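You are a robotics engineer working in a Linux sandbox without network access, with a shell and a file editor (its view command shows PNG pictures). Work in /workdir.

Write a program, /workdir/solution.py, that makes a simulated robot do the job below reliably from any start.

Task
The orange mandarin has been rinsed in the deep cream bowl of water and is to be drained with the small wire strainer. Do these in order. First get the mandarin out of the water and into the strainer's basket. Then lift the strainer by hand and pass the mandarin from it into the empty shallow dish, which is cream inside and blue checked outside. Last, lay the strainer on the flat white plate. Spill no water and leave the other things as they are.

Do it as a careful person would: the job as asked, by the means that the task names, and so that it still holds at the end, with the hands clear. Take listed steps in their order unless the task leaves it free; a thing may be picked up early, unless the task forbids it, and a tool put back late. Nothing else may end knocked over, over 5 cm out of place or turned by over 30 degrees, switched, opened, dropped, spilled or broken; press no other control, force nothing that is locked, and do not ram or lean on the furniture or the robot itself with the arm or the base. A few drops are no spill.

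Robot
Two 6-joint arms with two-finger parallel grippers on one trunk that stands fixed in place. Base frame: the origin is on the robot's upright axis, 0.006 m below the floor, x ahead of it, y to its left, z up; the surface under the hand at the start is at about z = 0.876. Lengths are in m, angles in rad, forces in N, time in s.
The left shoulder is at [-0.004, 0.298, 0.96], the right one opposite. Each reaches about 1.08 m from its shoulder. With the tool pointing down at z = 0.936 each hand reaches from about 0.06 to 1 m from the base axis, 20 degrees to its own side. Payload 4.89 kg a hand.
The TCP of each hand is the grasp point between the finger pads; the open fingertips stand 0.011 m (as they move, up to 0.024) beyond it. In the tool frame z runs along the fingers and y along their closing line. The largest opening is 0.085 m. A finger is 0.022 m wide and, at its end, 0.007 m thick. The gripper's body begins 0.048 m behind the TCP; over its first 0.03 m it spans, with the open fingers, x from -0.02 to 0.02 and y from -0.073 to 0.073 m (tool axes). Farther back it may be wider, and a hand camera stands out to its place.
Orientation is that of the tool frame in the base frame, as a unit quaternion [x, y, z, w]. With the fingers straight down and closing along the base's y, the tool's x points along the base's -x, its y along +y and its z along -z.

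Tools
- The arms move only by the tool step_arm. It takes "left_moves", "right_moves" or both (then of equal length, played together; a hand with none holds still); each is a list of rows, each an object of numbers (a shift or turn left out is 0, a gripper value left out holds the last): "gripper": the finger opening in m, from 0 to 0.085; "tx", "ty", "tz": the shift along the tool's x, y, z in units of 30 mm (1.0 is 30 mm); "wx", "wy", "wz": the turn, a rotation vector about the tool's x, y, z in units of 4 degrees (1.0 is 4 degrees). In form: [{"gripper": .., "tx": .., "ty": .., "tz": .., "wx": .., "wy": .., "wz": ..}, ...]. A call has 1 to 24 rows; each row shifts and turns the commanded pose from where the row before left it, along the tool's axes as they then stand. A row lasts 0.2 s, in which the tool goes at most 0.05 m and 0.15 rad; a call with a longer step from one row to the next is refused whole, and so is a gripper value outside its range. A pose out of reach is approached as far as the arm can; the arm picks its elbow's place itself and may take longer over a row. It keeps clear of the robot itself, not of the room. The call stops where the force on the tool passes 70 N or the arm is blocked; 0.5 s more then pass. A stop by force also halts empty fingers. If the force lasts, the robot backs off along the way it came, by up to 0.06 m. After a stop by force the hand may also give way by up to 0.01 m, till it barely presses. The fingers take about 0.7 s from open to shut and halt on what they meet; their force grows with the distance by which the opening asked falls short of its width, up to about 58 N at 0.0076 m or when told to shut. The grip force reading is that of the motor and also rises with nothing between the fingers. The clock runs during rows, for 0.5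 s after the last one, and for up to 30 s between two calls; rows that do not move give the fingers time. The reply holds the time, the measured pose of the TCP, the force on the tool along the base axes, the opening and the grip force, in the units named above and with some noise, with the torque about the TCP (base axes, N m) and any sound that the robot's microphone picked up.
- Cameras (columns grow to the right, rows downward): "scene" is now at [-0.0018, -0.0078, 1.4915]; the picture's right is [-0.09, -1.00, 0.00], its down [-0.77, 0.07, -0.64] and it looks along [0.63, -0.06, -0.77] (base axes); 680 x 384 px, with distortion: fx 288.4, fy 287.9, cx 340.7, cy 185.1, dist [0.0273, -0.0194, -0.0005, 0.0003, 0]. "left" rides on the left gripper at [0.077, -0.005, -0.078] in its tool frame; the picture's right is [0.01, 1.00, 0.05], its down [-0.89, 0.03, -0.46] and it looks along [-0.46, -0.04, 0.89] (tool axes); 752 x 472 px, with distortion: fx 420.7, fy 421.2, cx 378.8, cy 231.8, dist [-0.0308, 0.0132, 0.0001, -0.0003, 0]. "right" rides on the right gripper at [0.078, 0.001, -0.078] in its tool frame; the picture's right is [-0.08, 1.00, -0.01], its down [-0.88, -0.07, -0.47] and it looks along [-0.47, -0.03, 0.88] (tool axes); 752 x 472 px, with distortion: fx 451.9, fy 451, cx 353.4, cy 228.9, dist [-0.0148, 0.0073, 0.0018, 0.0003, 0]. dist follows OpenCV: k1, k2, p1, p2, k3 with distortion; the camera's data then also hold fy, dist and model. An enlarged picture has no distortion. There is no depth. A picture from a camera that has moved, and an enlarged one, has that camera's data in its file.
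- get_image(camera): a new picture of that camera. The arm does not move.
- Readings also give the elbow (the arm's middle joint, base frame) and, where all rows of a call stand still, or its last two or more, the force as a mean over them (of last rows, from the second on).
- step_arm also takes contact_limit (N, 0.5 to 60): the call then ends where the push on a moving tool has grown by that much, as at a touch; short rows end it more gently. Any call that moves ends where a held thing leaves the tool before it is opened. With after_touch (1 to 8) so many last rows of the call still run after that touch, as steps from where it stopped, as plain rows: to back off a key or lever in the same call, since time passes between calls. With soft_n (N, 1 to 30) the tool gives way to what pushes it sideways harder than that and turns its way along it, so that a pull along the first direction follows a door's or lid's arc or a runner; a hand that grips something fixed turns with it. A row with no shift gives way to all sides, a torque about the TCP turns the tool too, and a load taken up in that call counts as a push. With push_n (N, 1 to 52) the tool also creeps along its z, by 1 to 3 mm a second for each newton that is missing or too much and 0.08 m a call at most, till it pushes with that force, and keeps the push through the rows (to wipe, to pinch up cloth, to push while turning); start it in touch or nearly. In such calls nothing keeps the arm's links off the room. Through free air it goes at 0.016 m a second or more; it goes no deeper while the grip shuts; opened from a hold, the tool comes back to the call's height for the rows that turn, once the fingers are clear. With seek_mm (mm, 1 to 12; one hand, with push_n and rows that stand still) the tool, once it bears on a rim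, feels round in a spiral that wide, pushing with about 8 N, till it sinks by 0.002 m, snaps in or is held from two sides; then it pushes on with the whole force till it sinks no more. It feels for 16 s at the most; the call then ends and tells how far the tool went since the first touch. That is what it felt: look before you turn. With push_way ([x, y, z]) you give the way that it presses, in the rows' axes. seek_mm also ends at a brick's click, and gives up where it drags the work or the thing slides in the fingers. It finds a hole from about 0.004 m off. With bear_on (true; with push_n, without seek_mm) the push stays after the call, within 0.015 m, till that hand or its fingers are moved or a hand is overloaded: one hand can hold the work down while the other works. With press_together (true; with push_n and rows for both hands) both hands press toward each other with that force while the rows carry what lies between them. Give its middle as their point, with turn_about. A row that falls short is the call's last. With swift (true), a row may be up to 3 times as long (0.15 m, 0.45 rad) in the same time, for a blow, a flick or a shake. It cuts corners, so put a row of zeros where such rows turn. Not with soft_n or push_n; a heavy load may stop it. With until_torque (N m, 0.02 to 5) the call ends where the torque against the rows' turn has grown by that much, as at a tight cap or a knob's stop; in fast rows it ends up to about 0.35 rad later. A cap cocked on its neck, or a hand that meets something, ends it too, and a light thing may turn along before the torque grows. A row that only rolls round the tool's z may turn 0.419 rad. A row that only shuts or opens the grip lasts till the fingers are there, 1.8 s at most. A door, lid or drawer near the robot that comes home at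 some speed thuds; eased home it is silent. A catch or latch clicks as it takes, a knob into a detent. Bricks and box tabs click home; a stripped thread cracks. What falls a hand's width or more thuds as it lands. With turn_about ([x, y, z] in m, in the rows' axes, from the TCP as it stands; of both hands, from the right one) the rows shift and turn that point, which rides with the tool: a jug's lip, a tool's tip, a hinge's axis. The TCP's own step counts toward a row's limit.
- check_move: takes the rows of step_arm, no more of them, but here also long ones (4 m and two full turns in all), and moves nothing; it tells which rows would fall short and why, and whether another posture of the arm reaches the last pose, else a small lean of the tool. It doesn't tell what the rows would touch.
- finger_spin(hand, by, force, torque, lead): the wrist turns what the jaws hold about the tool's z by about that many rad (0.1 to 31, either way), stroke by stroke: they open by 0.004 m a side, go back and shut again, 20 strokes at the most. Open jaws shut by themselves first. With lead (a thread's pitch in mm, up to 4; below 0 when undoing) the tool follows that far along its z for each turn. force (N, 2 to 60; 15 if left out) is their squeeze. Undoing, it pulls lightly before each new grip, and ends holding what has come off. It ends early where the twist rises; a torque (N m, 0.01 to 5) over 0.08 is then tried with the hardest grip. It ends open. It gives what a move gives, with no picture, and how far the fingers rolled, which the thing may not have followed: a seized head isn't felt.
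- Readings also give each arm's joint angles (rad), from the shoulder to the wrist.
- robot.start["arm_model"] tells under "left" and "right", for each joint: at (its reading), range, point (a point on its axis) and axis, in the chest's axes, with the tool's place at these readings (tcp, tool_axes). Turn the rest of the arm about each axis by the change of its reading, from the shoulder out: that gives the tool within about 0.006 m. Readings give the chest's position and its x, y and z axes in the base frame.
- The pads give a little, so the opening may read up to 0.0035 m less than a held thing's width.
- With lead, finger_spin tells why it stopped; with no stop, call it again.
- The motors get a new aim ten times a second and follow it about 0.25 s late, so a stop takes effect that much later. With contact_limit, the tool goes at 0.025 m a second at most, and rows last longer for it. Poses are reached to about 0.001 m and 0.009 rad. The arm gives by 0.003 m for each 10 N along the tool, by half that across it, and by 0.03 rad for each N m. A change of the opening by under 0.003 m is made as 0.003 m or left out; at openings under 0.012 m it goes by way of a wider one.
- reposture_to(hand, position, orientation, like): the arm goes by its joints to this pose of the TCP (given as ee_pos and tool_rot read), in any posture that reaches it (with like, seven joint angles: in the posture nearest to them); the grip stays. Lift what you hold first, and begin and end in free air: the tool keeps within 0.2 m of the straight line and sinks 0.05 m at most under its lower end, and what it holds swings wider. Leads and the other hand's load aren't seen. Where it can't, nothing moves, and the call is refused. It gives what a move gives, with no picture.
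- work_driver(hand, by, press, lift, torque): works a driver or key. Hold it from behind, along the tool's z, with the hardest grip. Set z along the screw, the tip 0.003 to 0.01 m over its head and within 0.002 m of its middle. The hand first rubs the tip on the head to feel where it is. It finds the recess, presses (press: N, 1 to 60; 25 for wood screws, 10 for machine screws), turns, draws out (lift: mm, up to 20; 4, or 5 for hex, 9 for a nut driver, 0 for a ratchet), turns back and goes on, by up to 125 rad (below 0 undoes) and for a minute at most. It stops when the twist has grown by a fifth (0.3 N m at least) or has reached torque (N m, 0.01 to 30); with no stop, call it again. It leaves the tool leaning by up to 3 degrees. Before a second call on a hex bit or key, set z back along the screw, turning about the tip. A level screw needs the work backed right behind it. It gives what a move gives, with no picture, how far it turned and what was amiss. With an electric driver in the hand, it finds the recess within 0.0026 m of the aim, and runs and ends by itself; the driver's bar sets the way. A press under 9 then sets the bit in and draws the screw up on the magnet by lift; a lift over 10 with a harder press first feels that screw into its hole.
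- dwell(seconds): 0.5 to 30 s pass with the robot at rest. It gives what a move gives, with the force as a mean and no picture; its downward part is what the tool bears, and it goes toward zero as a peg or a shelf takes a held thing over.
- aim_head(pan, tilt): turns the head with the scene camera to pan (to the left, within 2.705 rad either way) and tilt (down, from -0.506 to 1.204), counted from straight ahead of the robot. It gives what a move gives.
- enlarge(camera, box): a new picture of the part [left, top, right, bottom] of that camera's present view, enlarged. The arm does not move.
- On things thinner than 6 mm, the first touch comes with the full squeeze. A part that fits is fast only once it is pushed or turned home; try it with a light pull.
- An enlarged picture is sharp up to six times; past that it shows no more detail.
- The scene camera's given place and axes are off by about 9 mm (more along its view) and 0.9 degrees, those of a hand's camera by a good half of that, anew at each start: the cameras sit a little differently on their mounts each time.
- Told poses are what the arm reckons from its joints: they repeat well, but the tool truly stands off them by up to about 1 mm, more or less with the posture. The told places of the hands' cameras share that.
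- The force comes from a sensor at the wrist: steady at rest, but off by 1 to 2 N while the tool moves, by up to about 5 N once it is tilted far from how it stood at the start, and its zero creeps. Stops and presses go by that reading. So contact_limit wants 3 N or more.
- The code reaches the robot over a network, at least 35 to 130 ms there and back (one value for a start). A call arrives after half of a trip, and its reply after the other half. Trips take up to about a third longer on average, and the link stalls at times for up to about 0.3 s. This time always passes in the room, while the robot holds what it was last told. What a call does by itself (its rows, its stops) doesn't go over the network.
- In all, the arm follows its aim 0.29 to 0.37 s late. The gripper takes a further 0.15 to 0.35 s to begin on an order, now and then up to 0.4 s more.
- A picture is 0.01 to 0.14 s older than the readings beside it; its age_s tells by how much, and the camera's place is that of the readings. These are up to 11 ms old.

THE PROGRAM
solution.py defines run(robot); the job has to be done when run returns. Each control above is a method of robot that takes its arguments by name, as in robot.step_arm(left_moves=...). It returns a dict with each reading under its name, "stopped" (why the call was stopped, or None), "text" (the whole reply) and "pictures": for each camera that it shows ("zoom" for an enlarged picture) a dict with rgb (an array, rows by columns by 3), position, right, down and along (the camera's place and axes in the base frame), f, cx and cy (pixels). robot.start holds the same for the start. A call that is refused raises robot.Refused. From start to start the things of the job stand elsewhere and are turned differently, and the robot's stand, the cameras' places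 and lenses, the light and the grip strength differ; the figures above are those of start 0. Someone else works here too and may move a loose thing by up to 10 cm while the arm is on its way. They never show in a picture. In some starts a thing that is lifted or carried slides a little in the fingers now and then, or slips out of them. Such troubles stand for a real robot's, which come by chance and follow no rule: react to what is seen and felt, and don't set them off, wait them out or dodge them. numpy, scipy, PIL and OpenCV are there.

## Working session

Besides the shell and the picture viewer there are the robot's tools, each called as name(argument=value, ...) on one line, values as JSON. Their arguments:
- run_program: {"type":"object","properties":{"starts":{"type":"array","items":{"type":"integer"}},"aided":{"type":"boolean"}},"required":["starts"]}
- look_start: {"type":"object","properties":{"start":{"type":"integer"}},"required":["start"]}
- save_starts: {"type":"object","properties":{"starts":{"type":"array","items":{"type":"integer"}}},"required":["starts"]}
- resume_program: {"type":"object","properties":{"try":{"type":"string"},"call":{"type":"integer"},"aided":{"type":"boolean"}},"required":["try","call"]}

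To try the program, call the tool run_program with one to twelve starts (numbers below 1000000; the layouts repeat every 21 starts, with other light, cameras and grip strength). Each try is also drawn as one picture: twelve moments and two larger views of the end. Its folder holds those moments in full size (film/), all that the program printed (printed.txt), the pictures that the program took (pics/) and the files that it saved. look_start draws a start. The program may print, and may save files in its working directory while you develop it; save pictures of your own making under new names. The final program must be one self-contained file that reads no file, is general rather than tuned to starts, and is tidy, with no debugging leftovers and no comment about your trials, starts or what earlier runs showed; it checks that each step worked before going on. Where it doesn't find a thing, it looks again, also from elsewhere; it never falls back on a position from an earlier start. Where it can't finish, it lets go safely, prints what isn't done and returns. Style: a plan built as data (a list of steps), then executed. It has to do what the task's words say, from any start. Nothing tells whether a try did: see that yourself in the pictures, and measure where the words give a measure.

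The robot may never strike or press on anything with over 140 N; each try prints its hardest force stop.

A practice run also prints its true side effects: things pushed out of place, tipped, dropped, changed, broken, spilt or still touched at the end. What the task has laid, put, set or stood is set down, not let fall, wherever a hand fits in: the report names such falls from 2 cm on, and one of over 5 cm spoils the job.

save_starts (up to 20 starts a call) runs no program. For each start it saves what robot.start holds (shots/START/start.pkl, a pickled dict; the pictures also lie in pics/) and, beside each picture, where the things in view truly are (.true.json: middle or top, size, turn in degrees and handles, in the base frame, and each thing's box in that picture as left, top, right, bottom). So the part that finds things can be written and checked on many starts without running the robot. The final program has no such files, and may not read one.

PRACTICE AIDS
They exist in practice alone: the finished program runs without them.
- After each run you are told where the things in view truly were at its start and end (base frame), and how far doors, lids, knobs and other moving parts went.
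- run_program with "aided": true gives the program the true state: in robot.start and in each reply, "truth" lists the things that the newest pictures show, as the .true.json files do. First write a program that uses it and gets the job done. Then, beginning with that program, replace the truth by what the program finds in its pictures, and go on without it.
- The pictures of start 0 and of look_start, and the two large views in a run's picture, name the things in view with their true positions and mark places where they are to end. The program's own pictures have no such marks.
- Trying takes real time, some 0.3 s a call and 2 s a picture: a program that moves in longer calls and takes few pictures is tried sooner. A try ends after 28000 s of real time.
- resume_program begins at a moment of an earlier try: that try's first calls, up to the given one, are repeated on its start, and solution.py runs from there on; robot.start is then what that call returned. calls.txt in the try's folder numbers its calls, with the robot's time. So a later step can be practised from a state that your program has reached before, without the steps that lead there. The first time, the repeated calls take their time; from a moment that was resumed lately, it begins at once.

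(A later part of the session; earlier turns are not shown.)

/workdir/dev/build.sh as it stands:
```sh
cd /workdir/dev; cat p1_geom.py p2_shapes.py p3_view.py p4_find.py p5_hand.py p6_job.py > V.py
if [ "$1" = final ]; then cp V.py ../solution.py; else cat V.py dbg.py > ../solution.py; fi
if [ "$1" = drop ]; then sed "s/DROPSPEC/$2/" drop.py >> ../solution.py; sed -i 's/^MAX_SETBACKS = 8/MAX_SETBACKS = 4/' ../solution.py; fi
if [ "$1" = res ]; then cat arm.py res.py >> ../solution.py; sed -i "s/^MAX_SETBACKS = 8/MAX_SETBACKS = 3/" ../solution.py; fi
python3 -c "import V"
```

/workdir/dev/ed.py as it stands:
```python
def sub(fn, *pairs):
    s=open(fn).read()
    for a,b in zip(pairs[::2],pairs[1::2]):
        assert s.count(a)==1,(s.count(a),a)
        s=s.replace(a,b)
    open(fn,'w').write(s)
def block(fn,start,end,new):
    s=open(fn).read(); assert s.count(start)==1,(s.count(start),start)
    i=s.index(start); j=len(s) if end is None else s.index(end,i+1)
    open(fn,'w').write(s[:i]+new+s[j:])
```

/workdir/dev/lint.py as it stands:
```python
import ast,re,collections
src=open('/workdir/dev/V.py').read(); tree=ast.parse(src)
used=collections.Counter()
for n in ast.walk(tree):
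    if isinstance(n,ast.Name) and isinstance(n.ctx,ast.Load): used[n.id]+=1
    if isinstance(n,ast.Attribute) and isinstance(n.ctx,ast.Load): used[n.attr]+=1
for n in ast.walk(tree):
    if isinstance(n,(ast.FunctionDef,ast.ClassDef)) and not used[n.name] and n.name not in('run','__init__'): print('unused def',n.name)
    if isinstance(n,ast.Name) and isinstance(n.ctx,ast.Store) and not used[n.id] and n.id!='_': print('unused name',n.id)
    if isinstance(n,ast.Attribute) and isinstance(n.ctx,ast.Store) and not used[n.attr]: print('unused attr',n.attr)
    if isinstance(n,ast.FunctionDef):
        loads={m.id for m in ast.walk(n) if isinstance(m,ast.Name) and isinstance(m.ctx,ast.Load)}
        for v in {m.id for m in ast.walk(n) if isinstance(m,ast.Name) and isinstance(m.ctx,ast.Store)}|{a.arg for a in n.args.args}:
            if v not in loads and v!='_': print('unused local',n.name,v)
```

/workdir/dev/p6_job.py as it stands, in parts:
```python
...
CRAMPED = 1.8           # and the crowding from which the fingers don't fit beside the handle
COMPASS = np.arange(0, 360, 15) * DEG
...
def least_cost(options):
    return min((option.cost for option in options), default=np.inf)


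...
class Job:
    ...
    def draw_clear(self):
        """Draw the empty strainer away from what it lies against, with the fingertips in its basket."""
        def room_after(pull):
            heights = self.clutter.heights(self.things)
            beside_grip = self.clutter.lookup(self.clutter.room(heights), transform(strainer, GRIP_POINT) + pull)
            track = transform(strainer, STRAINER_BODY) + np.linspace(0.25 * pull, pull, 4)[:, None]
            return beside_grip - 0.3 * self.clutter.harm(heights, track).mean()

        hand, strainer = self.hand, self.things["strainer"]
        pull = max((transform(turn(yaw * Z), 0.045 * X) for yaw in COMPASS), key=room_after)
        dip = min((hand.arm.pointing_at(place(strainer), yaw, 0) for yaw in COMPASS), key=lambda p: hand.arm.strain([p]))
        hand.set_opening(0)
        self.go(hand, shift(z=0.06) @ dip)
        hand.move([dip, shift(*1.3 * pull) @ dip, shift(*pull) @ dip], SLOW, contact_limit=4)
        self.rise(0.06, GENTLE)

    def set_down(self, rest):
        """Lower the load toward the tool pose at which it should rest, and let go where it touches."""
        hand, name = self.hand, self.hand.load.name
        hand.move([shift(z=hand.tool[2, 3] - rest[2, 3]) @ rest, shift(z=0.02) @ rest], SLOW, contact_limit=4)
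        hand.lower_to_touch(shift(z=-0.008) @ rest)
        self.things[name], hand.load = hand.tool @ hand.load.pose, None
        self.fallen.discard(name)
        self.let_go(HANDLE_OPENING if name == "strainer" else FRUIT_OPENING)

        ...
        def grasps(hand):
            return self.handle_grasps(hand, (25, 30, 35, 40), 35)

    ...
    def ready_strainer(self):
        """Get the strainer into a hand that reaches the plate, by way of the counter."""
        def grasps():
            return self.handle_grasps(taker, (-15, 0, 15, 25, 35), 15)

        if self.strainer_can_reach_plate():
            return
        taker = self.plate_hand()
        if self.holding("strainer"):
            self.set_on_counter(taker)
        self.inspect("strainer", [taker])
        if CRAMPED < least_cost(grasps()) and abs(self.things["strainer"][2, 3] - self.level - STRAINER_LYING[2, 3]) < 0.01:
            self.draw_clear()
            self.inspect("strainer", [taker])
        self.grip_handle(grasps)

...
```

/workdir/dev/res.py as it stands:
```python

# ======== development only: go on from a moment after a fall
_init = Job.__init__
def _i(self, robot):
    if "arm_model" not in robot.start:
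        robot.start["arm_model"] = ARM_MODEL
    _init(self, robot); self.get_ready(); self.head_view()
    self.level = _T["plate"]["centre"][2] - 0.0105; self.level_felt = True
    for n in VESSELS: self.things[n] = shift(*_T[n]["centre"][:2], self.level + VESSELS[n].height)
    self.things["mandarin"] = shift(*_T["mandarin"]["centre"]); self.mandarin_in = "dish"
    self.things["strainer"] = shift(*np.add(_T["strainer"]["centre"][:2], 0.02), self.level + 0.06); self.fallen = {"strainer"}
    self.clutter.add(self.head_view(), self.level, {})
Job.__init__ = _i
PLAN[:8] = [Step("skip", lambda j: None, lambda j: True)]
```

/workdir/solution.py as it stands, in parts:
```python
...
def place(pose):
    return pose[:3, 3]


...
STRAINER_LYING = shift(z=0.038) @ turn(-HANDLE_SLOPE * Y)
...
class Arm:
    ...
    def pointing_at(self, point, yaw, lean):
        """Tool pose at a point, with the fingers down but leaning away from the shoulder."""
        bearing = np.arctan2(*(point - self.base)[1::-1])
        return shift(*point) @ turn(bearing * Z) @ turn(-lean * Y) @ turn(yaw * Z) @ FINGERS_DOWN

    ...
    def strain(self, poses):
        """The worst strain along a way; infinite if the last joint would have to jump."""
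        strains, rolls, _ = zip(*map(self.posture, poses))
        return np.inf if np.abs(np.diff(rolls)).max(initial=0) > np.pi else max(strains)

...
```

```bash
cd /workdir/dev && cat p4_find.py p5_hand.py
```

```text
# ---------------------------------------------------------------- finding things

WORK_AREA = ((0.24, 1.06), (-0.66, 0.72))
LYING_SPREAD = (0.01, 0.01, 0.002, 0.08, 0.12, 0.1, 0.01)
FALLEN_SPREAD = (0.02, 0.02, 0.02, 0.15, 0.2, 0.1, 0)
RIM_SPREAD = (0.01, 0.01, 0, 0, 0, 0, 0.015)
GOOD_SUPPORT = 0.6
LOOSE_PARTS = (("strainer", np.concatenate([BASKET_BODY, STRAINER_EAR[:, 0]])), ("strainer", STRAINER_HANDLE[:, 0]),
               ("mandarin", np.concatenate([FRUIT_BODY, -FRUIT_BODY])))


def plane_grid(region, level, step):
    xs, ys = np.meshgrid(*(np.arange(low, high, step) for low, high in region), indexing="ij")
    return np.stack([xs, ys, np.full(xs.shape, level)], -1)


def around(point, radius):
    return [(value - radius, value + radius) for value in point[:2]]


def match(view, field, outlines):
    """Mean edge response of placed outlines (... x n x 2 x 3) over their visible strokes."""
    middles, normals = view.strokes(outlines)
    shown = view.shows(middles)
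    return (view.response(field, middles, normals) * shown).sum(-1) / np.maximum(shown.sum(-1), 0.6 * shown.shape[-1])


def best_places(view, region, level, count, rate, step=0.004):
    """The places on the plane z = level that rate(places, edge field) likes best, the best first."""
    grid = plane_grid(region, level, step)
    shown = ndimage.binary_dilation(view.shows(view.project(grid)), iterations=12)
    if not shown.any():
        return []
    cells = grid[shown]
    field = view.edges(0.7 * step * view.pixels_per_metre(cells.mean(0)), levelled=True)
    scores = np.zeros(shown.shape)
    scores[shown] = np.concatenate([rate(chunk, field) for chunk in np.array_split(cells, len(cells) // 2000 + 1)])
    peaks = (scores == ndimage.maximum_filter(scores, 5)) & (scores > 0.05)
    return grid[peaks][np.argsort(-scores[peaks])[:count]]


def best_fit(fits):
    sound = [fit for fit in fits if fit.support > GOOD_SUPPORT and abs(fit.scale - 1) < 0.07]
    return max(sound, key=lambda fit: fit.support, default=None)


def strainer_hints(view, region, level):
    """Rough poses at which the strainer may lie, each with a score, the best first.

    It shows as a tangle of fine edges, or the mandarin, within a ring that has a thin handle, on plain ground.
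    """
    def turned(shape, n):
        return np.array([transform(turn(2 * np.pi * k / n * Z) @ STRAINER_LYING, shape) for k in range(n)])

    def basket_likeness(points, field):
        rim = match(view, field, points[:, None, None, None] + turned(circle(BASKET_RADIUS, 14), 4)).max(1)
        inside, outside = (points[:, None] + circle(radius, 16)[:, 0] + 0.025 * Z for radius in (0.02, 0.06))
        return rim + 3 * view.mean_at(tangle, inside) + view.mean_at(plain, outside) - 1

    blur = 0.004 * view.pixels_per_metre([*np.mean(region, 1), level])
    tangle = cv2.GaussianBlur(view.edginess, (0, 0), blur) - np.linalg.norm(view.edges(blur, levelled=True), axis=2)
    tangle, plain = np.minimum(tangle + view.orange, 0.3), (1 - view.edginess) * view.clear
    wires, flanks = turned(STRAINER_HANDLE, 120), turned(HANDLE_FLANKS, 120)
    hints = []
    for point in best_places(view, region, level, 12, basket_likeness):
        field = view.edges(0.0025 * view.pixels_per_metre(point), levelled=True)
        scores = match(view, field, wires + point) + 2 * view.mean_at(plain, flanks + point)
        pose = shift(*point) @ turn(2 * np.pi * scores.argmax() / len(scores) * Z) @ STRAINER_LYING
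        hints.append((scores.max() + basket_likeness(point[None], field)[0], pose))
    return sorted(hints, key=lambda hint: -hint[0])


def find_strainer(view, region, level, guess, fallen):
    """Fit of the strainer near the guess, or else in the region; None if it isn't seen."""
    def fitted(pose, spread):
        fit = fit_outline(view, STRAINER, pose, spread)
        crowding = view.mean_at(view.edginess * view.clear, transform(fit.pose, HANDLE_FLANKS))
        return fit._replace(support=fit.support - max(0, crowding - 0.25))

    def settled(pose):
        """It lies on the counter unless it has fallen and another height and tilt fit clearly better."""
        flat = shift(*place(pose)[:2], level) @ turn(heading(pose) * Z)
        lying = fitted(flat @ STRAINER_LYING, LYING_SPREAD)
        other = best_fit([fitted(start, FALLEN_SPREAD) for start in (pose, flat, lying.pose) if fallen])
        return other if other and other.support > lying.support + 0.08 else lying

    fits = [] if guess is None else [settled(guess)]
    for rise in (0, 0.05) if fallen else (0,):
        if not best_fit([fit for fit in fits if fit.support > 0.75]):
            fits += [fit for fit in (settled(pose) for _, pose in strainer_hints(view, region, level + rise)[:3])
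                     if view.mean_at(view.clear, transform(fit.pose, STRAINER[:, 0])) > 0.5]
    return best_fit(fits)


def is_pale_inside(view, vessel, rim):
    """Whether the inside of a rim is pale, and no darker than the counter round it."""
    def brightness(radii, depth):
        rings = np.concatenate([circle(r * vessel.radius)[:, 0] for r in radii])
        pixels = view.project(transform(rim, rings - depth * Z))
        return np.log(view.sample(view.colour, pixels)[view.shows(pixels)]).mean(1)

    inside, outside = brightness((0.45, 0.6, 0.75, 0.88), 0), brightness((1.3, 1.5, 1.7), vessel.height)
    return min(len(inside), len(outside)) >= 8 and np.median(inside) > max(np.median(outside) - 0.08, -0.1)


def find_vessel(view, name, region, level, guess, others):
    """Fit of a vessel's rim near the guess, or else in the region, but not at the others' places; or None."""
    def fitted(point):
        return fit_outline(view, circle(vessel.radius), shift(*point[:2], top), RIM_SPREAD, width=0.0012)

    def rim_likeness(points, field):
        return match(view, field, points[:, None, None] + circle(vessel.radius, 30))

    def encloses(fit, pose):
        return pose is not None and apart(place(fit.pose), place(pose)) < vessel.radius

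    vessel = VESSELS[name]
    top = level + vessel.height
    fits = [] if guess is None else [fitted(place(guess))]
    if any(fit.support > 0.8 for fit in fits) and best_fit(fits):
        return best_fit(fits)
    fits += map(fitted, best_places(view, region, top, 4, rim_likeness))
    return best_fit([fit for fit in fits if not any(encloses(fit, other) for other in others)
                     and (name == "bowl" or encloses(fit, guess) or is_pale_inside(view, vessel, fit.pose))])


class Sighting(namedtuple("Sighting", "origin ray sine hull")):
    """The cone under which a camera sees a round orange thing; sine is that of its half angle."""

    def at_height(self, z):
        return self.origin + self.ray * (z - self.origin[2]) / min(self.ray[2], -0.05)

    def radius_at(self, point):
        return self.sine * np.linalg.norm(point - self.origin)


def orange_sightings(view):
    sightings = []
    for contour in cv2.findContours(view.orange, cv2.RETR_EXTERNAL, cv2.CHAIN_APPROX_NONE)[0]:
        if cv2.contourArea(contour) < 120:
            continue
        filled = cv2.fillConvexPoly(np.zeros_like(view.orange), cv2.convexHull(contour), 1)
        peel = (filled & view.orange) > 0
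        hull = cv2.findContours(filled, cv2.RETR_EXTERNAL, cv2.CHAIN_APPROX_NONE)[0][0][:, 0]
        free = view.shows(hull)
        if peel.sum() < 0.55 * filled.sum() or not 0.24 < np.median(view.hue[peel]) < 0.64 or free.mean() < 0.25:
            continue
        rays = view.rays(hull[free])
        axis = np.linalg.lstsq(rays, np.ones(len(rays)), rcond=None)[0]
        sine = np.sqrt(max(1 - 1 / (axis @ axis), 1e-9))
        if np.linalg.norm(np.cross(rays, unit(axis)), axis=1).std() < 0.14 * sine:
            sightings.append(Sighting(place(view.camera), unit(axis), sine, hull))
    return sightings


def find_mandarin(view, level):
    """Sighting of an orange thing as large as the mandarin, were its middle at that level; or None."""
    def misfit(sighting):
        point = sighting.at_height(level)
        inside = all(low < value < high for value, (low, high) in zip(point, WORK_AREA))
        return abs(sighting.radius_at(point) / (0.935 * FRUIT_RADIUS) - 1) if inside else 1

    return min((s for s in orange_sightings(view) if misfit(s) < 0.22), key=misfit, default=None)


def find_held_strainer(view, guess):
    """Pose of a strainer between flat pads, where it can only pitch and slide; None if it can't be told."""
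    def slid(pitch, slide):
        return pivot @ turn(pitch * Y) @ shift(slide)

    pivot, lever, outline = guess @ shift(*GRIP_POINT), FRUIT_SEAT - GRIP_POINT, STRAINER_CLOSE_UP - GRIP_POINT
    for sighting in orange_sightings(view):
        # A mandarin in the basket hides the rim, but shows as well where the basket is.
        fruit = transform(inverse(pivot), sighting.origin + sighting.ray * FRUIT_RADIUS / sighting.sine)
        pitch = np.arctan2(lever[2], lever[0]) - np.arctan2(fruit[2], fruit[0])
        slide = np.linalg.norm(fruit) - np.linalg.norm(lever)
        if abs(pitch) < 55 * DEG and abs(slide) < 0.02 and abs(fruit[1]) < 0.01:
            return slid(pitch, slide) @ shift(*-GRIP_POINT)
    poses = [slid(pitch * DEG, slide) for pitch in range(-42, 79, 3) for slide in np.arange(-0.02, 0.021, 0.002)]
    field = view.edges(0.0008 * view.pixels_per_metre(place(pivot)), levelled=True)
    best = poses[match(view, field, np.array([transform(pose, outline) for pose in poses])).argmax()]
    fit = best_fit([fit_outline(view, outline, best, (0.004, 0.001, 0.002, 0.03, 0.08, 0.03, 0.003), 0.003, 0.0006)])
    return fit.pose @ shift(*-GRIP_POINT) if fit else None


class Clutter:
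    """Where the counter was seen to be bare, and how high things may stand elsewhere."""

    STEP = 0.005
    UNKNOWN = 0.10

    def __init__(self):
        self.cells = plane_grid(WORK_AREA, 0.0, self.STEP)
        self.bare = np.zeros(self.cells.shape[:2], bool)

    def add(self, view, level, things):
        """Note the large, smooth, counter-coloured stretches of a picture, and those under the things to be lifted."""
        tint = np.log(view.colour)
        pale = (tint.mean(2) > -0.9) & (np.ptp(tint, axis=2) < 0.4)
        plain = np.float32(pale & (view.contrast < 3.5) & (view.clear > 0))
        for name, part in LOOSE_PARTS:
            if name in things:
                margin = 0.016 * view.pixels_per_metre(place(things[name])) + 3
                paint_hull(plain, view.project(transform(things[name], part)), 1, margin)
        plain = cv2.blur(plain, (5, 5))
        sheet = ndimage.binary_opening(view.sample(plain, view.project(self.cells + level * Z)) > 0.9, iterations=3)
        labels = ndimage.label(sheet)[0]
        areas = np.bincount(labels[sheet], minlength=1) * self.STEP ** 2
        self.bare |= sheet & (areas > max(0.012, areas.max() / 4))[labels]

    def heights(self, things):
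        """Heights over the counter: zero where it is bare, below zero in front of its edge."""
        # A narrow smooth patch may as well be the side of a pale mug.
        disc = cv2.getStructuringElement(cv2.MORPH_ELLIPSE, (13, 13))
        bare = cv2.morphologyEx(np.uint8(self.bare), cv2.MORPH_OPEN, disc) > 0
        heights, counter = np.where(bare, 0.0, self.UNKNOWN), np.zeros(bare.shape, np.uint8)
        if bare.any():
            paint_hull(counter, np.argwhere(bare)[:, ::-1], 1, 0)
            heights[(counter.cumsum(0) < np.where(bare, 3, 12)) & counter.any(0)] = -1
        for margin, name in itertools.product((0.035, 0.008), ("plate", "dish", "bowl")):
            if name in things:
                within = self.distances(place(things[name])) < VESSELS[name].radius + margin
                heights[within & ((heights > 0) | (margin < 0.01))] = VESSELS[name].height
        if "mandarin" in things:
            heights[self.distances(place(things["mandarin"])) < FRUIT_RADIUS] = 2 * FRUIT_RADIUS + 0.01
        return heights

    def room(self, heights):
        """Distance of each cell from whatever isn't bare counter."""
        return ndimage.distance_transform_edt(np.pad(heights == 0, 1))[1:-1, 1:-1] * self.STEP

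    def distances(self, point):
        return np.linalg.norm(self.cells[..., :2] - point[:2], axis=-1)

    def lookup(self, heights, points):
        index = np.round((points[..., :2] - self.cells[0, 0, :2]) / self.STEP).astype(int)
        index = np.clip(index, 0, np.subtract(heights.shape, 1))
        return heights[index[..., 0], index[..., 1]]

    def harm(self, heights, points):
        """How bad a fall from each of these points would be: onto bare counter, onto things, or past the edge."""
        top = self.lookup(heights, points)
        return 1.0 * (top > 0) + 4.0 * (top < 0)

    def risk(self, heights, points):
        """How much these points (z from the counter) crowd what stands there; unknown things may be tall."""
        top = self.lookup(heights, points)
        touching = (top > 0) * np.clip((top + 0.01 - points[:, 2]) / 0.02, 0, 1)
        looming = (top == self.UNKNOWN) * np.clip((0.3 - points[:, 2]) / 0.2, 0, 1)
        return float(touching.sum() + 0.1 * looming.sum())


# ---------------------------------------------------------------- arms

class Pace(namedtuple("Pace", "stride swing")):
    """The greatest shift and turn of one row."""

    def rows(self, poses):
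        """How many rows each leg of a way takes."""
        return np.array([max(np.linalg.norm(place(b) - place(a)) / self.stride,
                             np.linalg.norm(turn_between(a, b)) / self.swing, 1e-6) for a, b in zip(poses, poses[1:])])


BRISK, CAREFUL, GENTLE = Pace(0.04, 0.13), Pace(0.022, 0.09), Pace(0.012, 0.06)
SLOW, CREEP = Pace(0.005, 0.04), Pace(0.0012, 0.02)
FINGERS_DOWN = turn(np.pi * Y)
PARKING = {"left": (0.38, 0.48), "right": (0.36, -0.62)}
# What a hand holds: its pose in the tool's frame, its hull, and its hull should it slide down in the fingers.
Load = namedtuple("Load", "name pose body droop")


class Setback(Exception):
    """A step didn't go as planned; the plan may take it up again."""


class Link:
    """The robot with its latest readings."""

    def __init__(self, robot):
        self.robot = robot
        self.readings = dict(robot.start)

    def call(self, control, **arguments):
        try:
            reply = getattr(self.robot, control)(**arguments)
        except self.robot.Refused as refusal:
            raise Setback(f"{control} was refused: {refusal}") from refusal
        self.readings.update(reply)
        return reply

    def picture(self, camera, box=None):
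        if box is None:
            return self.call("get_image", camera=camera)["pictures"][camera]
        return self.call("enlarge", camera=camera, box=[int(value) for value in box])["pictures"]["zoom"]


class Arm:
    """Closed-form geometry of an arm with its elbow up and its wrist as at the start."""

    MAX_ROLL = 2.9
    UNDER_JOINT = circle(0.05, 8)[:, 0] - 0.08 * Z

    def __init__(self, model, chest):
        points, axes = np.array(model["point"]), np.array(model["axis"])

        def span(a, b):
            return np.linalg.norm(np.cross(points[b] - points[a], axes[1]))

        self.base = points[0] + chest
        self.offset = (points[5] - points[0]) @ axes[1]
        self.stretch = span(1, 3) + span(3, 4)
        self.neck = (points[6] - points[5]) @ axes[5]
        self.hand = np.linalg.norm(points[5] + self.neck * axes[5] - model["tcp"])
        self.other_upper_arm = self.base * [1, -0.7, 1]
        self.unreached = []

    def pointing_at(self, point, yaw, lean):
        """Tool pose at a point, with the fingers down but leaning away from the shoulder."""
        bearing = np.arctan2(*(point - self.base)[1::-1])
        return shift(*point) @ turn(bearing * Z) @ turn(-lean * Y) @ turn(yaw * Z) @ FINGERS_DOWN

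    def wrist(self, tool):
        return place(tool) - self.hand * tool[:3, 2]

    def posture(self, tool):
        """Strain (infinite out of reach), roll of the last joint, and the places of the three wrist joints."""
        pointing, wrist = tool[:3, 2], self.wrist(tool)
        out = wrist - self.base
        bearing = np.arctan2(out[1], out[0]) - np.arcsin(self.offset / max(np.hypot(*out[:2]), 0.2))
        across = np.array([-np.sin(bearing), np.cos(bearing), 0])
        ahead = unit(np.cross(pointing, across))
        knuckle = wrist - abs(self.neck) * ahead
        forearm = knuckle - self.offset * across
        roll = np.arctan2(tool[:3, 1] @ ahead, -tool[:3, 0] @ ahead)
        slack = self.stretch - np.linalg.norm(forearm - self.base)
        sideways = abs(pointing @ across)
        gap = min(apart(joint, self.other_upper_arm) for joint in (wrist, knuckle, forearm))
        if slack < 0.012 or gap < 0.2 or np.hypot(*out[:2]) < 0.24 or sideways > 0.9 or abs(roll) > self.MAX_ROLL:
            strain = np.inf
        else:
            strain = 2 * max(0, 1 - slack / 0.1) ** 2 + sideways ** 4 + (roll / self.MAX_ROLL) ** 8 + 0.02 * roll ** 2
            strain += 100 * max(0, 0.3 - gap) + 20 * sum(np.linalg.norm(wrist - miss) < 0.06 for miss in self.unreached)
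        return strain, roll, np.array([wrist, knuckle, forearm])

    def underside(self, tool):
        """Points just under the wrist's joints."""
        return (self.posture(tool)[2][:, None] + self.UNDER_JOINT).reshape(-1, 3)

    def strain(self, poses):
        """The worst strain along a way; infinite if the last joint would have to jump."""
        strains, rolls, _ = zip(*map(self.posture, poses))
        return np.inf if np.abs(np.diff(rolls)).max(initial=0) > np.pi else max(strains)

    def routes(self, start, goal):
        """Ways between two poses, straight or bowed, turning either way: all along, early, or where it is easiest."""
        a, b = place(start), place(goal)
        twist = (goal @ inverse(start))[:2, :2]
        short = np.arctan2(twist[1, 0] - twist[0, 1], twist[0, 0] + twist[1, 1])
        at_ease = self.base + 0.55 * unit(((a + b) / 2 - self.base) * [1, 1, 0])
        at_ease[2] = max(a[2], b[2])
        steps = np.linspace(0, 1, 31)
        bulge = np.outer(np.sin(np.pi * steps), np.cross(Z, b - a))
        tracks = [(np.linspace(a, b, 31) + bow * bulge, np.minimum(haste * steps, 1))
                  for haste in (1, 2, 3) for bow in (0, 0.15, -0.15, 0.3, -0.3, 0.5, -0.5)]
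        for begin, end in ((a, at_ease), (at_ease, b), (at_ease, at_ease)):
            points = np.concatenate([np.linspace(a, begin, 15), np.linspace(begin, end, 31), np.linspace(end, b, 15)])
            tracks.append((points, np.pad(steps, 15, "edge")))
        for yaw, (points, shares) in itertools.product((short, short - np.copysign(2 * np.pi, short)), tracks):
            tilt = turn_between(turn(yaw * Z) @ start, goal)
            yield [make_pose(point, (turn(t * yaw * Z) @ start @ turn(t * tilt))[:3, :3])
                   for point, t in zip(points, shares)]


class Hand:
    def __init__(self, link, side):
        self.link, self.side = link, side
        self.arm = Arm(link.readings["arm_model"][side], np.array(link.readings["chest position"]))
        self.load = None
        self.camera_error = UNMOVED
        view = View(link.picture(side))
        self.mount = inverse(self.tool) @ view.camera
        top_ray = view.rays([(view.centre[0], 0)])[0] @ self.tool[:3, :3]
        past_fingers = unit(np.array([0.011, self.mount[1, 3], 0.011]) - place(self.mount))
        self.gaze = unit(top_ray + past_fingers)

    @property
    def tool(self):
        rotation = Rotation.from_quat(self.link.readings[self.side + "_tool_rot"])
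        return make_pose(self.link.readings[self.side + "_ee_pos"], rotation.as_matrix())

    @property
    def opening(self):
        return self.link.readings[self.side + "_grip_width"]

    @property
    def squeeze(self):
        return self.link.readings[self.side + "_grasp_force"]

    def hull(self):
        """Points of the hand and its load, in the tool's frame."""
        held = [transform(self.load.pose, self.load.body)] if self.load else []
        return np.concatenate(hand_parts(self.opening) + held)

    def view(self):
        view = View(self.link.picture(self.side), self.tool @ self.camera_error @ inverse(self.tool))
        for part in hand_parts(self.opening)[:4]:
            view.hide(view.project(transform(self.tool, part)))
        return view

    def calibrate(self):
        """Correct the camera's told pose by the open fingers; tells whether they were clearly seen."""
        view = View(self.link.picture(self.side))
        self.camera_error, support = mounting_error(view, self.tool)
        return support > 0.77

    def play(self, rows, **options):
        for i in range(0, len(rows), 24):
            stopped = self.link.call("step_arm", **{self.side + "_moves": rows[i:i + 24]}, **options)["stopped"]
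            if stopped:
                return stopped
        return None

    def set_opening(self, opening):
        self.play([{"gripper": float(np.clip(opening, 0, 0.085))}])

    def follow(self, poses, pace, **options):
        """Go through the poses, easing in and out; returns why the robot stopped early, or None."""
        poses = [self.tool, *poses]
        legs = [(place(b) - place(a), turn_between(a, b)) for a, b in zip(poses, poses[1:])]
        marks = np.cumsum([0, *pace.rows(poses)])
        ramp = [0.25, 0.6] if pace.stride > SLOW.stride else []
        progress = np.cumsum(ramp + [1] * int(marks[-1] + 1 - 2 * sum(ramp)) + ramp[::-1])
        rows, before = [], poses[0]
        for where in np.interp(progress / progress[-1] * marks[-1], marks, np.arange(len(poses))):
            i = min(int(where), len(legs) - 1)
            pose = shift(*legs[i][0] * (where - i)) @ poses[i] @ turn(legs[i][1] * (where - i))
            values = [*place(inverse(before) @ pose) / 0.03, *turn_between(before, pose) / (4 * DEG)]
            rows.append(dict(zip(("tx", "ty", "tz", "wx", "wy", "wz"), map(float, values))))
            before = pose
        return self.play(rows, **options)

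    def move(self, poses, pace, **options):
        """Like follow, for ways on which nothing should be met."""
        stopped = self.follow(poses, pace, **options)
        if stopped:
            raise Setback(stopped)
        if np.linalg.norm(place(self.tool) - place(poses[-1])) > 0.012:
            self.arm.unreached.append(self.arm.wrist(poses[-1]))
            raise Setback(f"the {self.side} hand fell short")

    def reach_into(self, grasp, run_up, what):
        """Go along the fingers to a grasp; a touch at the very end is the surface that the thing lies on."""
        if self.follow([grasp @ shift(z=-run_up), grasp], SLOW, contact_limit=4):
            if np.linalg.norm(place(self.tool) - place(grasp)) > 0.006:
                raise Setback(f"the fingers met something before they were round the {what}")
            self.move([shift(z=0.001) @ self.tool], SLOW)

    def lower_to_touch(self, pose):
        """Creep toward the pose; tells whether something was touched on the way."""
        return self.follow([pose], CREEP, contact_limit=3) is not None
```

```bash
cd /workdir/dev && cat > /tmp/e.py <<'EOF'
from ed import *
sub('p6_job.py', '''        dip = min((hand.arm.pointing_at(place(strainer), yaw, 0) for yaw in COMPASS), key=lambda p: hand.arm.strain([p]))
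''', '''        dips = (hand.arm.pointing_at(place(strainer), yaw, 0) for yaw in COMPASS)
        dip = min(dips, key=lambda pose: hand.arm.strain([pose]))
''')
sub('p6_job.py', '''        if CRAMPED < least_cost(grasps()) and abs(self.things["strainer"][2, 3] - self.level - STRAINER_LYING[2, 3]) < 0.01:
''', '''        on_counter = abs(self.things["strainer"][2, 3] - self.level - STRAINER_LYING[2, 3]) < 0.01
        if on_counter and least_cost(grasps()) > CRAMPED:
''')
EOF
PYTHONPATH=. python3 /tmp/e.py && awk 'length>120' p?_*.py; bash build.sh res && python3 lint.py; python3 -c "
import ast;ast.parse(open('/workdir/solution.py').read())"; grep -n "_T\b" dbg.py | head -5
```

```text
5:_log = open("log.txt", "w"); _T = {}; _O = {}; _maps = []; _pics = []; _short = []
24:            o = _T.get(n)
27:            _T[n] = t
32:        _pics.append(dict(p, n=self.n, cam=kw.get("camera"), read={k: v for k, v in self.readings.items() if k not in ("pictures", "truth", "arm_model")}, T=dict(_T)))
44:        e = _f(c) + (" err " + _f(c - _T[name]["centre"]) if name in _T else "")
```

resume_program(try="037_start8", call=104, aided=true)

```text
start 8: the program ran to its end; ended at 287 s after 43 calls; force stops 0; side effects: none; picture: runs/042_start8/film.png
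truly, at the start (base frame, m): mandarin middle [0.472, 0.24, 0.904], turned -95.0 degrees; tea strainer middle [0.546, -0.201, 0.897], turned 76.0 degrees; checked dish middle [0.462, 0.035, 0.888], turned 101.0 degrees; side plate middle [0.762, 0.51, 0.883], turned 62.0 degrees; tea bag middle [0.627, 0.299, 0.876]; cereal bowl middle [0.472, 0.24, 0.907], turned -95.0 degrees; tea bag middle [0.629, 0.234, 0.876]; enamel mug middle [0.681, -0.038, 0.913], turned -145.0 degrees; sugar bowl lid middle [0.806, 0.145, 0.944], turned -98.0 degrees; enamel mug middle [0.667, 0.073, 0.913], turned -145.0 degrees; kettle lid middle [0.864, -0.092, 0.986], turned 143.0 degrees; sugar bowl middle [0.806, 0.145, 0.903], turned -98.0 degrees; lid middle [0.971, 0.327, 1.083], turned -127.0 degrees; milk pan middle [0.769, -0.294, 0.921], turned 104.0 degrees; salt shaker middle [0.726, 0.651, 0.92], turned -81.0 degrees; stove kettle middle [0.875, -0.1, 0.965], turned 143.0 degrees
truly, at the end (base frame, m): mandarin middle [0.455, 0.022, 0.9], turned -178.0 degrees; tea strainer middle [0.779, 0.544, 0.907], turned -74.0 degrees; checked dish middle [0.463, 0.036, 0.888], turned 101.0 degrees; side plate middle [0.781, 0.537, 0.883], turned 56.0 degrees; cereal bowl middle [0.472, 0.24, 0.907], turned -95.0 degrees; draining board middle [0.637, -0.642, 0.878], turned -85.0 degrees; dial middle [0.63, 0.699, 0.921], turned to 0.0 degrees (shut 0.0, open 355.0); tea bag middle [0.627, 0.299, 0.876]
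truly, parts that move: washing-up liquid pump slides from 0 (shut) to 13 (open) mm: -0 at the start, -0 to -0 on the way, -0 at the end; dial turns from 0 (shut) to 355 (open) degrees: 0 at the start, 0 to 0 on the way, 0 at the end; spray bottle trigger turns from 0 (shut) to 20 (open) degrees: -0 at the start, -0 to -0 on the way, -0 at the end; utensil drawer slides from 0 (shut) to 360 (open) mm: 0 at the start, 0 to 0 on the way, 0 at the end
Done. | cpu 8 pics 16
```

```bash
cd /workdir && cat runs/042_start8/printed.txt | tail -12; grep -v "^ *pic" runs/042_start8/log.txt | cut -c1-170 | head -70
```

```text
Done. | cpu 8 pics 16
      truth mandarin [0.455, 0.022, 0.9] yaw -178.0 tilt 177
      truth strainer [0.726, 0.397, 0.897] yaw -54.0 tilt 3
      truth dish [0.463, 0.036, 0.888] yaw 101.0 tilt 0
      truth plate [0.762, 0.51, 0.883] yaw 62.0 tilt 0
    #1 pic 0 left
    #2 pic 1 right
    #4 t211 left rows 1 [0.7056, 0.455, 1.0599] w 0.0851 0.0 F [0.5, 0.8, 0.7] q6 2.093 
      truth bowl [0.472, 0.24, 0.907] yaw -95.0 tilt 0
    #5 t216 left rows 22 [0.3795, 0.4795, 1.1995] w 0.0851 0.1 F [0.8, 0.9, -0.1] q6 -0.607 
    #6 pic 2 left
    #7 t219 right rows 1 [0.3589, -0.6203, 1.1989] w 0.0848 0.0 F [0.2, -0.1, -0.3] q6 -0.97 
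    #8 pic 3 right
    #9 pic 4 scene
    #10 pic 5 scene
step: skip
step: take the strainer in a hand that reaches the plate
  choose the viewpoint left 0.31 of 33
    #11 t224 left rows 10 [0.6781, 0.4332, 1.1476] w 0.0851 0.0 F [0.5, 0.4, -0.2] q6 -0.244 
    #12 pic 6 left
  spot strainer True [727.5 396.3 895.7] err [1.5 -0.7 -1.3] ypr [-53.2 -15.7 -6.7] [(0.09, 1.0), (0.88, 1.0), (0.25, 1.0), (0.06, 1.0)]
    #13 t227 left rows 1 [0.678, 0.4333, 1.1476] w 0.0 37.1 F [-0.2, -0.1, -0.5] q6 -0.244 
    #14 t230 left rows 8 [0.7546, 0.36, 0.9724] w 0.0 37.3 F [0.5, 0.3, 0.1] q6 0.065 
      truth strainer [0.724, 0.367, 0.897] yaw -75.0 tilt 3
    #15 t235 left rows 24 [0.726, 0.3122, 0.9119] w 0.0 37.2 F [0.5, 1.0, -0.6] q6 0.136 
    #16 t237 left rows 3 [0.7318, 0.3223, 0.9116] w 0.0 37.3 F [0.5, 0.2, -0.6] q6 0.12 
    #17 t239 left rows 8 [0.7318, 0.3222, 0.9711] w 0.0 36.8 F [1.1, 0.2, -0.3] q6 0.12 
  choose the viewpoint left 0.16 of 33
    #18 t241 left rows 7 [0.7009, 0.3992, 1.1145] w 0.0 36.8 F [0.1, 0.8, -0.7] q6 0.314 
    #19 pic 7 left
  spot strainer True [726.3 367.6 895.0] err [2.3 -0.4 -2.0] ypr [-75.8 -15.6 1.1] [(0.22, 1.0), (0.82, 1.0), (0.27, 1.0), (0.13, 1.0)]
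    #20 t244 left rows 1 [0.7008, 0.3992, 1.1146] w 0.04 0.0 F [0.8, 0.2, -0.3] q6 0.314 
  choose the strainer left 0.32 of 25
    #21 t248 left rows 15 [0.7168, 0.4112, 0.9608] w 0.04 0.0 F [0.4, 0.5, 0.4] q6 1.511 
    #22 pic 8 left
  spot strainer True [724.6 368.3 894.7] err [0.6 0.3 -2.3] ypr [-74.7 -16.4 7.6] [(0.83, 1.0)]
    #23 t252 left rows 13 [0.7164, 0.3952, 0.9017] w 0.04 0.1 F [0.4, 0.9, 0.4] q6 1.555 
    #24 pic 9 left
  spot strainer True [724.9 366.7 896.9] err [0.9 -1.3 -0.1] ypr [-75.5 -14.2 7.8] [(0.86, 1.0)]
    #25 t254 left rows 6 [0.7165, 0.3953, 0.9019] w 0.0179 17.1 F [0.3, 0.9, 0.4] q6 1.555 
    #26 t256 left rows 1 [0.7165, 0.3953, 0.9019] w 0.0179 62.5 F [0.4, 0.5, 0.6] q6 1.555 
      truth strainer [0.723, 0.367, 0.922] yaw -74.0 tilt 3
      truth plate [0.763, 0.512, 0.89] yaw 62.0 tilt 9
    #27 t258 left rows 6 [0.7164, 0.3947, 0.9271] w 0.0179 61.7 F [-0.2, 0.1, -1.2] q6 1.555 
    #28 pic 10 left
  grip strainer [74.6 0.0 13.1] [3.3 0.0 -0.0] err [1.3 -1.1 0.1] [(0.69, 1.0)]
step: lay the strainer on the plate
  choose the plate left 0.37 of 22
  carry strainer low 5 5 5 5 5 6 7 8 8 9 10 [(24, 'side plate'), (29, 'salt shaker'), (77, 'washing-up liquid bottle')]
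      truth strainer [0.759, 0.517, 0.996] yaw -74.0 tilt 6
      truth plate [0.781, 0.537, 0.883] yaw 56.0 tilt 0
    #29 t262 left rows 11 [0.7527, 0.5447, 1.0032] w 0.0179 61.8 F [0.0, 0.4, 0.1] q6 1.386 
    #30 pic 11 left
  grip strainer [74.6 0.0 13.1] [3.3 0.0 -0.0] err [1.4 -0.6 -0.4] [(0.79, 1.0)]
  spot plate True [781.6 537.4 892.5] err [0.6 0.4 9.5] [(0.08, 1.01), (0.92, 1.0), (0.22, 1.0)]
  choose the plate left 0.45 of 22
  carry strainer low 10 10 10 10 10 10 10 10 10 10 10 [(17, 'salt shaker'), (59, 'washing-up liquid bottle'), (67, 'spray bottle')]
      truth strainer [0.779, 0.544, 0.996] yaw -75.0 tilt 6
    #31 t264 left rows 5 [0.7728, 0.5714, 1.0029] w 0.0179 62.1 F [0.7, -0.2, 0.5] q6 1.351 
    #32 pic 12 left
  grip strainer [74.6 0.0 13.1] [3.3 0.0 -0.0] err [1.3 -1.0 -0.5] [(0.77, 1.0)]
  spot plate True [781.6 537.1 892.5] err [0.6 0.1 9.5] [(0.96, 1.01)]
      truth strainer [0.779, 0.545, 0.926] yaw -74.0 tilt 5
    #33 t268 left rows 15 [0.7722, 0.5719, 0.933] w 0.0179 61.7 F [-0.3, 0.2, -0.5] q6 1.361 
      truth strainer [0.779, 0.544, 0.909] yaw -74.0 tilt 5
    #34 t272 left rows 24 [0.7721, 0.571, 0.9159] w 0.0179 62.4 F [0.0, 0.6, 1.4] q6 1.361 stopped in row 16 (left hand): the force on the tool changed by as much as was 
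      truth strainer [0.779, 0.544, 0.907] yaw -74.0 tilt 5
    #35 t274 left rows 5 [0.772, 0.571, 0.9159] w 0.0372 0.0 F [0.3, 0.5, 0.5] q6 1.361 
    #36 t276 left rows 1 [0.772, 0.571, 0.9159] w 0.0403 0.0 F [-0.2, 0.7, 0.4] q6 1.361 
    #37 t278 left rows 7 [0.7704, 0.5779, 0.945] w 0.0403 0.1 F [0.0, 0.8, 0.1] q6 1.353 
    #38 t280 left rows 5 [0.7705, 0.5777, 0.9951] w 0.0403 0.0 F [-0.7, 0.3, 0.1] q6 1.353 
```

resume_program(try="037_start10", call=106, aided=true)

```text
start 10: the program ran to its end; ended at 344 s after 77 calls; force stops 0; side effects: none; picture: runs/043_start10/film.png
truly, at the start (base frame, m): mandarin middle [0.508, 0.229, 0.91], turned -98.0 degrees; tea strainer middle [0.579, -0.146, 0.902], turned 75.0 degrees; checked dish middle [0.439, 0.044, 0.894], turned 40.0 degrees; side plate middle [0.845, 0.327, 0.888], turned 79.0 degrees; cereal bowl middle [0.508, 0.229, 0.912], turned -98.0 degrees; tea bag middle [0.683, 0.238, 0.882]; tea bag middle [0.684, 0.303, 0.882]; enamel mug middle [0.764, 0.156, 0.918], turned -158.0 degrees; milk pan middle [0.806, -0.284, 0.925], turned 68.0 degrees; sponge middle [0.72, -0.425, 0.896]
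truly, at the end (base frame, m): mandarin middle [0.424, 0.039, 0.906], turned 39.0 degrees; tea strainer middle [0.843, 0.332, 0.912], turned -60.0 degrees; checked dish middle [0.439, 0.043, 0.894], turned 40.0 degrees; side plate middle [0.845, 0.327, 0.888], turned 79.0 degrees; cereal bowl middle [0.508, 0.229, 0.912], turned -98.0 degrees; draining board middle [0.66, -0.638, 0.884], turned -87.0 degrees
truly, parts that move: washing-up liquid pump slides from 0 (shut) to 13 (open) mm: -0 at the start, -0 to -0 on the way, -0 at the end; dial turns from 0 (shut) to 355 (open) degrees: 0 at the start, 0 to 0 on the way, 0 at the end; spray bottle trigger turns from 0 (shut) to 20 (open) degrees: -0 at the start, -0 to -0 on the way, -0 at the end
Done. | cpu 49 pics 44
```

resume_program(try="037_start11", call=87, aided=true)

```text
start 11: the program ran to its end; ended at 266 s after 68 calls; force stops 0; side effects: none; picture: runs/044_start11/film.png
truly, at the start (base frame, m): mandarin middle [0.583, 0.182, 0.894], turned -77.0 degrees; tea strainer middle [0.512, -0.178, 0.887], turned -77.0 degrees; checked dish middle [0.506, 0.024, 0.878], turned 87.0 degrees; side plate middle [0.892, 0.24, 0.873], turned -37.0 degrees; cereal bowl middle [0.583, 0.182, 0.897], turned -77.0 degrees; enamel mug middle [0.708, 0.047, 0.903], turned 141.0 degrees; tea bag middle [0.728, 0.157, 0.866]; enamel mug middle [0.723, -0.128, 0.903], turned -140.0 degrees; tea bag middle [0.735, 0.221, 0.866]; linen drawer middle [0.559, -0.27, 0.734], slid to 0.0 (shut 0.0, open 0.36); kettle lid middle [0.923, -0.22, 0.976], turned 153.0 degrees; sugar bowl lid middle [0.886, 0.016, 0.937], turned -108.0 degrees
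truly, at the end (base frame, m): mandarin middle [0.495, 0.006, 0.89], turned 165.0 degrees; tea strainer middle [0.562, -0.151, 0.866], turned -129.0 degrees; checked dish middle [0.503, 0.023, 0.878], turned 91.0 degrees; side plate middle [0.892, 0.24, 0.873], turned -37.0 degrees; draining board middle [0.605, -0.711, 0.868], turned -94.0 degrees
truly, parts that move: linen drawer slides from 0 (shut) to 360 (open) mm: 0 at the start, 0 to 0 on the way, 0 at the end; utensil drawer slides from 0 (shut) to 360 (open) mm: 0 at the start, 0 to 0 on the way, 0 at the end
the fingers missed the handle | the fingers missed the handle | Not done: take the strainer in a hand that reaches the plate;  | cpu 14 pics 25
```

```bash
cd /workdir && grep -v "^ *pic" runs/044_start11/log.txt | cut -c1-190 | head -70
```

```text
      truth mandarin [0.497, 0.006, 0.89] yaw 162.0 tilt 177
      truth strainer [0.61, 0.03, 0.866] yaw -112.0 tilt 166
      truth dish [0.505, 0.022, 0.878] yaw 88.0 tilt 0
      truth plate [0.892, 0.24, 0.873] yaw -37.0 tilt 0
      truth bowl [0.583, 0.182, 0.897] yaw -77.0 tilt 0
    #1 pic 0 left
    #2 pic 1 right
    #4 t156 left rows 1 [0.6661, 0.061, 1.0876] w 0.0852 0.0 F [-0.6, 0.5, -0.3] q6 1.944 
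    #5 t160 left rows 16 [0.3794, 0.4789, 1.2] w 0.0852 0.0 F [-0.4, -0.2, 0.2] q6 -0.607 
    #6 pic 2 left
    #7 t162 right rows 1 [0.3608, -0.6195, 1.2011] w 0.0852 0.1 F [0.0, -1.2, 1.0] q6 -0.963 
    #8 pic 3 right
    #9 pic 4 scene
    #10 pic 5 scene
step: skip
step: take the strainer in a hand that reaches the plate
  choose the viewpoint left 0.50 of 34
    #11 t167 left rows 15 [0.5813, 0.0389, 1.1475] w 0.0852 0.1 F [-0.6, 0.3, 0.2] q6 0.33 
    #12 pic 6 left
  spot strainer True [610.0 28.8 869.2] err [0.0 -1.2 3.2] ypr [-112.9 -1.5 -1.7] [(0.12, 1.0), (0.15, 1.0), (0.68, 1.0), (0.08, 1.0), (0.09, 1.0), (0.19, 1.0), (0.23, 1.01)]
  choose the viewpoint left 0.04 of 34
    #13 t170 left rows 4 [0.6053, 0.0162, 1.0977] w 0.0852 0.1 F [-0.2, 0.9, 0.1] q6 0.346 
    #14 pic 7 left
  spot strainer True [610.1 29.0 867.9] err [0.1 -1.0 1.9] ypr [-112.7 -1.6 0.1] [(0.79, 1.0)]
    #15 t173 left rows 1 [0.6052, 0.0163, 1.0978] w 0.0403 0.1 F [-0.1, 0.7, 0.5] q6 0.342 
  choose the strainer left 3.96 of 25
    #16 t176 left rows 15 [0.6069, 0.0213, 0.9413] w 0.0403 0.0 F [0.3, -0.7, 0.8] q6 1.794 
    #17 pic 8 left
  spot strainer False  [(0.46, 0.99), (0.31, 1.0), (0.43, 1.0), (0.13, 1.0), (0.21, 1.0)]
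    #18 t180 left rows 7 [0.6071, 0.0214, 1.0405] w 0.0403 0.0 F [0.4, -0.4, -0.1] q6 1.792 
    #19 pic 9 left
  spot strainer True [612.4 35.1 863.1] err [2.4 5.1 -2.9] ypr [-112.9 -2.6 5.6] [(0.89, 1.0)]
  choose the strainer left 4.03 of 25
    #20 t182 left rows 7 [0.6093, 0.028, 0.9417] w 0.0403 0.2 F [0.2, -0.9, 0.8] q6 1.778 
    #21 pic 10 left
  spot strainer False  [(0.33, 1.0), (0.31, 1.0), (0.13, 1.0), (0.06, 1.0), (0.1, 1.0), (0.22, 1.0), (0.15, 1.0)]
    #22 t186 left rows 7 [0.6097, 0.0279, 1.0412] w 0.0403 0.2 F [0.2, -0.8, -0.3] q6 1.777 
    #23 pic 11 left
  spot strainer True [613.4 36.9 860.0] err [3.4 6.9 -6.0] ypr [-113.2 -2.0 6.8] [(0.91, 1.0)]
  choose the strainer left 4.79 of 25
    #24 t189 left rows 7 [0.6173, 0.0463, 0.9458] w 0.0403 0.1 F [-0.4, -0.5, 0.4] q6 1.628 
    #25 pic 12 left
  spot strainer True [611.3 34.3 866.9] err [1.3 4.3 0.9] ypr [-113.6 -3.9 11.7] [(0.77, 1.0)]
    #26 t193 left rows 13 [0.6198, 0.055, 0.8871] w 0.0403 0.2 F [-1.0, -0.2, 2.0] q6 1.604 
    #27 pic 13 left
  spot strainer True [611.5 35.8 872.4] err [1.5 5.8 6.4] ypr [-112.6 -3.0 8.1] [(0.77, 1.0)]
    #28 t196 left rows 6 [0.6189, 0.0548, 0.8889] w 0.0185 18.2 F [-0.6, 0.3, 5.4] q6 1.602 
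    #29 t198 left rows 1 [0.6189, 0.0547, 0.8889] w 0.0185 64.8 F [-0.7, 0.5, 5.2] q6 1.602 
      truth strainer [0.61, 0.03, 0.889] yaw -111.0 tilt 166
    #30 t199 left rows 6 [0.6197, 0.0547, 0.9116] w 0.0185 64.3 F [-0.2, -0.4, -0.5] q6 1.602 
    #31 pic 14 left
  grip strainer [68.3 -0.0 -1.4] [-13.0 0.0 -0.0] err [1.7 6.1 6.1] [(0.5, 1.0)]
step: take the strainer in a hand that reaches the plate
    #32 pic 15 left
  grip strainer [68.3 -0.0 -1.4] [-13.0 0.0 -0.0] err [1.7 6.1 6.1] [(0.57, 1.0)]
  choose a bare stretch of the counter left 0.92 of 275
  carry strainer low 9 10 10 10 10 10 10 11 6 6 6 [(36, 'enamel mug'), (45, 'enamel mug'), (53, 'cereal bowl')]
      truth strainer [0.556, -0.146, 0.94] yaw -118.0 tilt 155
    #33 t205 left rows 18 [0.5703, -0.1195, 0.958] w 0.0185 63.8 F [-0.3, 0.6, 0.0] q6 1.669 
    #34 pic 16 left
  grip strainer [68.3 -0.0 -1.4] [-13.0 0.0 -0.0] err [2.7 6.6 5.7] [(0.47, 1.0)]
      truth strainer [0.557, -0.147, 0.9] yaw -118.0 tilt 155
    #35 t207 left rows 9 [0.5716, -0.1201, 0.9179] w 0.0185 63.5 F [-0.4, 0.3, 0.7] q6 1.669 
      truth strainer [0.557, -0.147, 0.882] yaw -118.0 tilt 156
    #36 t212 left rows 24 [0.5719, -0.1199, 0.8999] w 0.0185 64.2 F [-0.5, 0.3, 1.1] q6 1.677 stopped in row 18 (left hand): the force on the tool changed by as much as was asked; the 
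      truth strainer [0.555, -0.145, 0.866] yaw -119.0 tilt 166
    #37 t214 left rows 5 [0.572, -0.1199, 0.8998] w 0.0372 0.1 F [-0.3, 0.3, 0.4] q6 1.677 
    #38 t215 left rows 1 [0.572, -0.1199, 0.8998] w 0.0401 0.1 F [-0.4, 0.1, 0.4] q6 1.677 
    #39 t217 left rows 6 [0.5718, -0.1199, 0.9302] w 0.0401 0.1 F [-0.7, 0.4, -0.5] q6 1.677 
    #40 t219 left rows 5 [0.5717, -0.1198, 0.98] w 0.0401 0.0 F [-0.6, 0.3, -0.1] q6 1.677 
```

```bash
cd /workdir/dev && cat > /tmp/e.py <<'EOF'
from ed import *
sub('p6_job.py', '''        self.fallen.discard(name)
''', '')
EOF
PYTHONPATH=. python3 /tmp/e.py && bash build.sh res
```

```text
(no output)
```

resume_program(try="037_start11", call=87, aided=true)

```text
start 11: the program ran to its end; ended at 222 s after 37 calls; force stops 0; side effects: none; picture: runs/045_start11/film.png
truly, at the start (base frame, m): mandarin middle [0.583, 0.182, 0.894], turned -77.0 degrees; tea strainer middle [0.512, -0.178, 0.887], turned -77.0 degrees; checked dish middle [0.506, 0.024, 0.878], turned 87.0 degrees; side plate middle [0.892, 0.24, 0.873], turned -37.0 degrees; cereal bowl middle [0.583, 0.182, 0.897], turned -77.0 degrees; enamel mug middle [0.708, 0.047, 0.903], turned 141.0 degrees; tea bag middle [0.728, 0.157, 0.866]; enamel mug middle [0.723, -0.128, 0.903], turned -140.0 degrees; tea bag middle [0.735, 0.221, 0.866]; linen drawer middle [0.559, -0.27, 0.734], slid to 0.0 (shut 0.0, open 0.36); kettle lid middle [0.923, -0.22, 0.976], turned 153.0 degrees; sugar bowl lid middle [0.886, 0.016, 0.937], turned -108.0 degrees
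truly, at the end (base frame, m): mandarin middle [0.495, 0.007, 0.89], turned 164.0 degrees; tea strainer middle [0.88, 0.264, 0.879], turned -59.0 degrees; checked dish middle [0.504, 0.023, 0.878], turned 90.0 degrees; side plate middle [0.892, 0.24, 0.873], turned -37.0 degrees; draining board middle [0.605, -0.711, 0.868], turned -94.0 degrees
truly, parts that move: linen drawer slides from 0 (shut) to 360 (open) mm: 0 at the start, 0 to 0 on the way, 0 at the end; utensil drawer slides from 0 (shut) to 360 (open) mm: 0 at the start, 0 to 0 on the way, 0 at the end; washing-up liquid pump slides from 0 (shut) to 13 (open) mm: -0 at the start, -0 to -0 on the way, -0 at the end
MOVED enamel mug [5.0 0.0 0.0] | Done. | cpu 8 pics 15
```

```bash
cd /workdir/dev && bash build.sh && python3 lint.py
```

```text
(no output)
```

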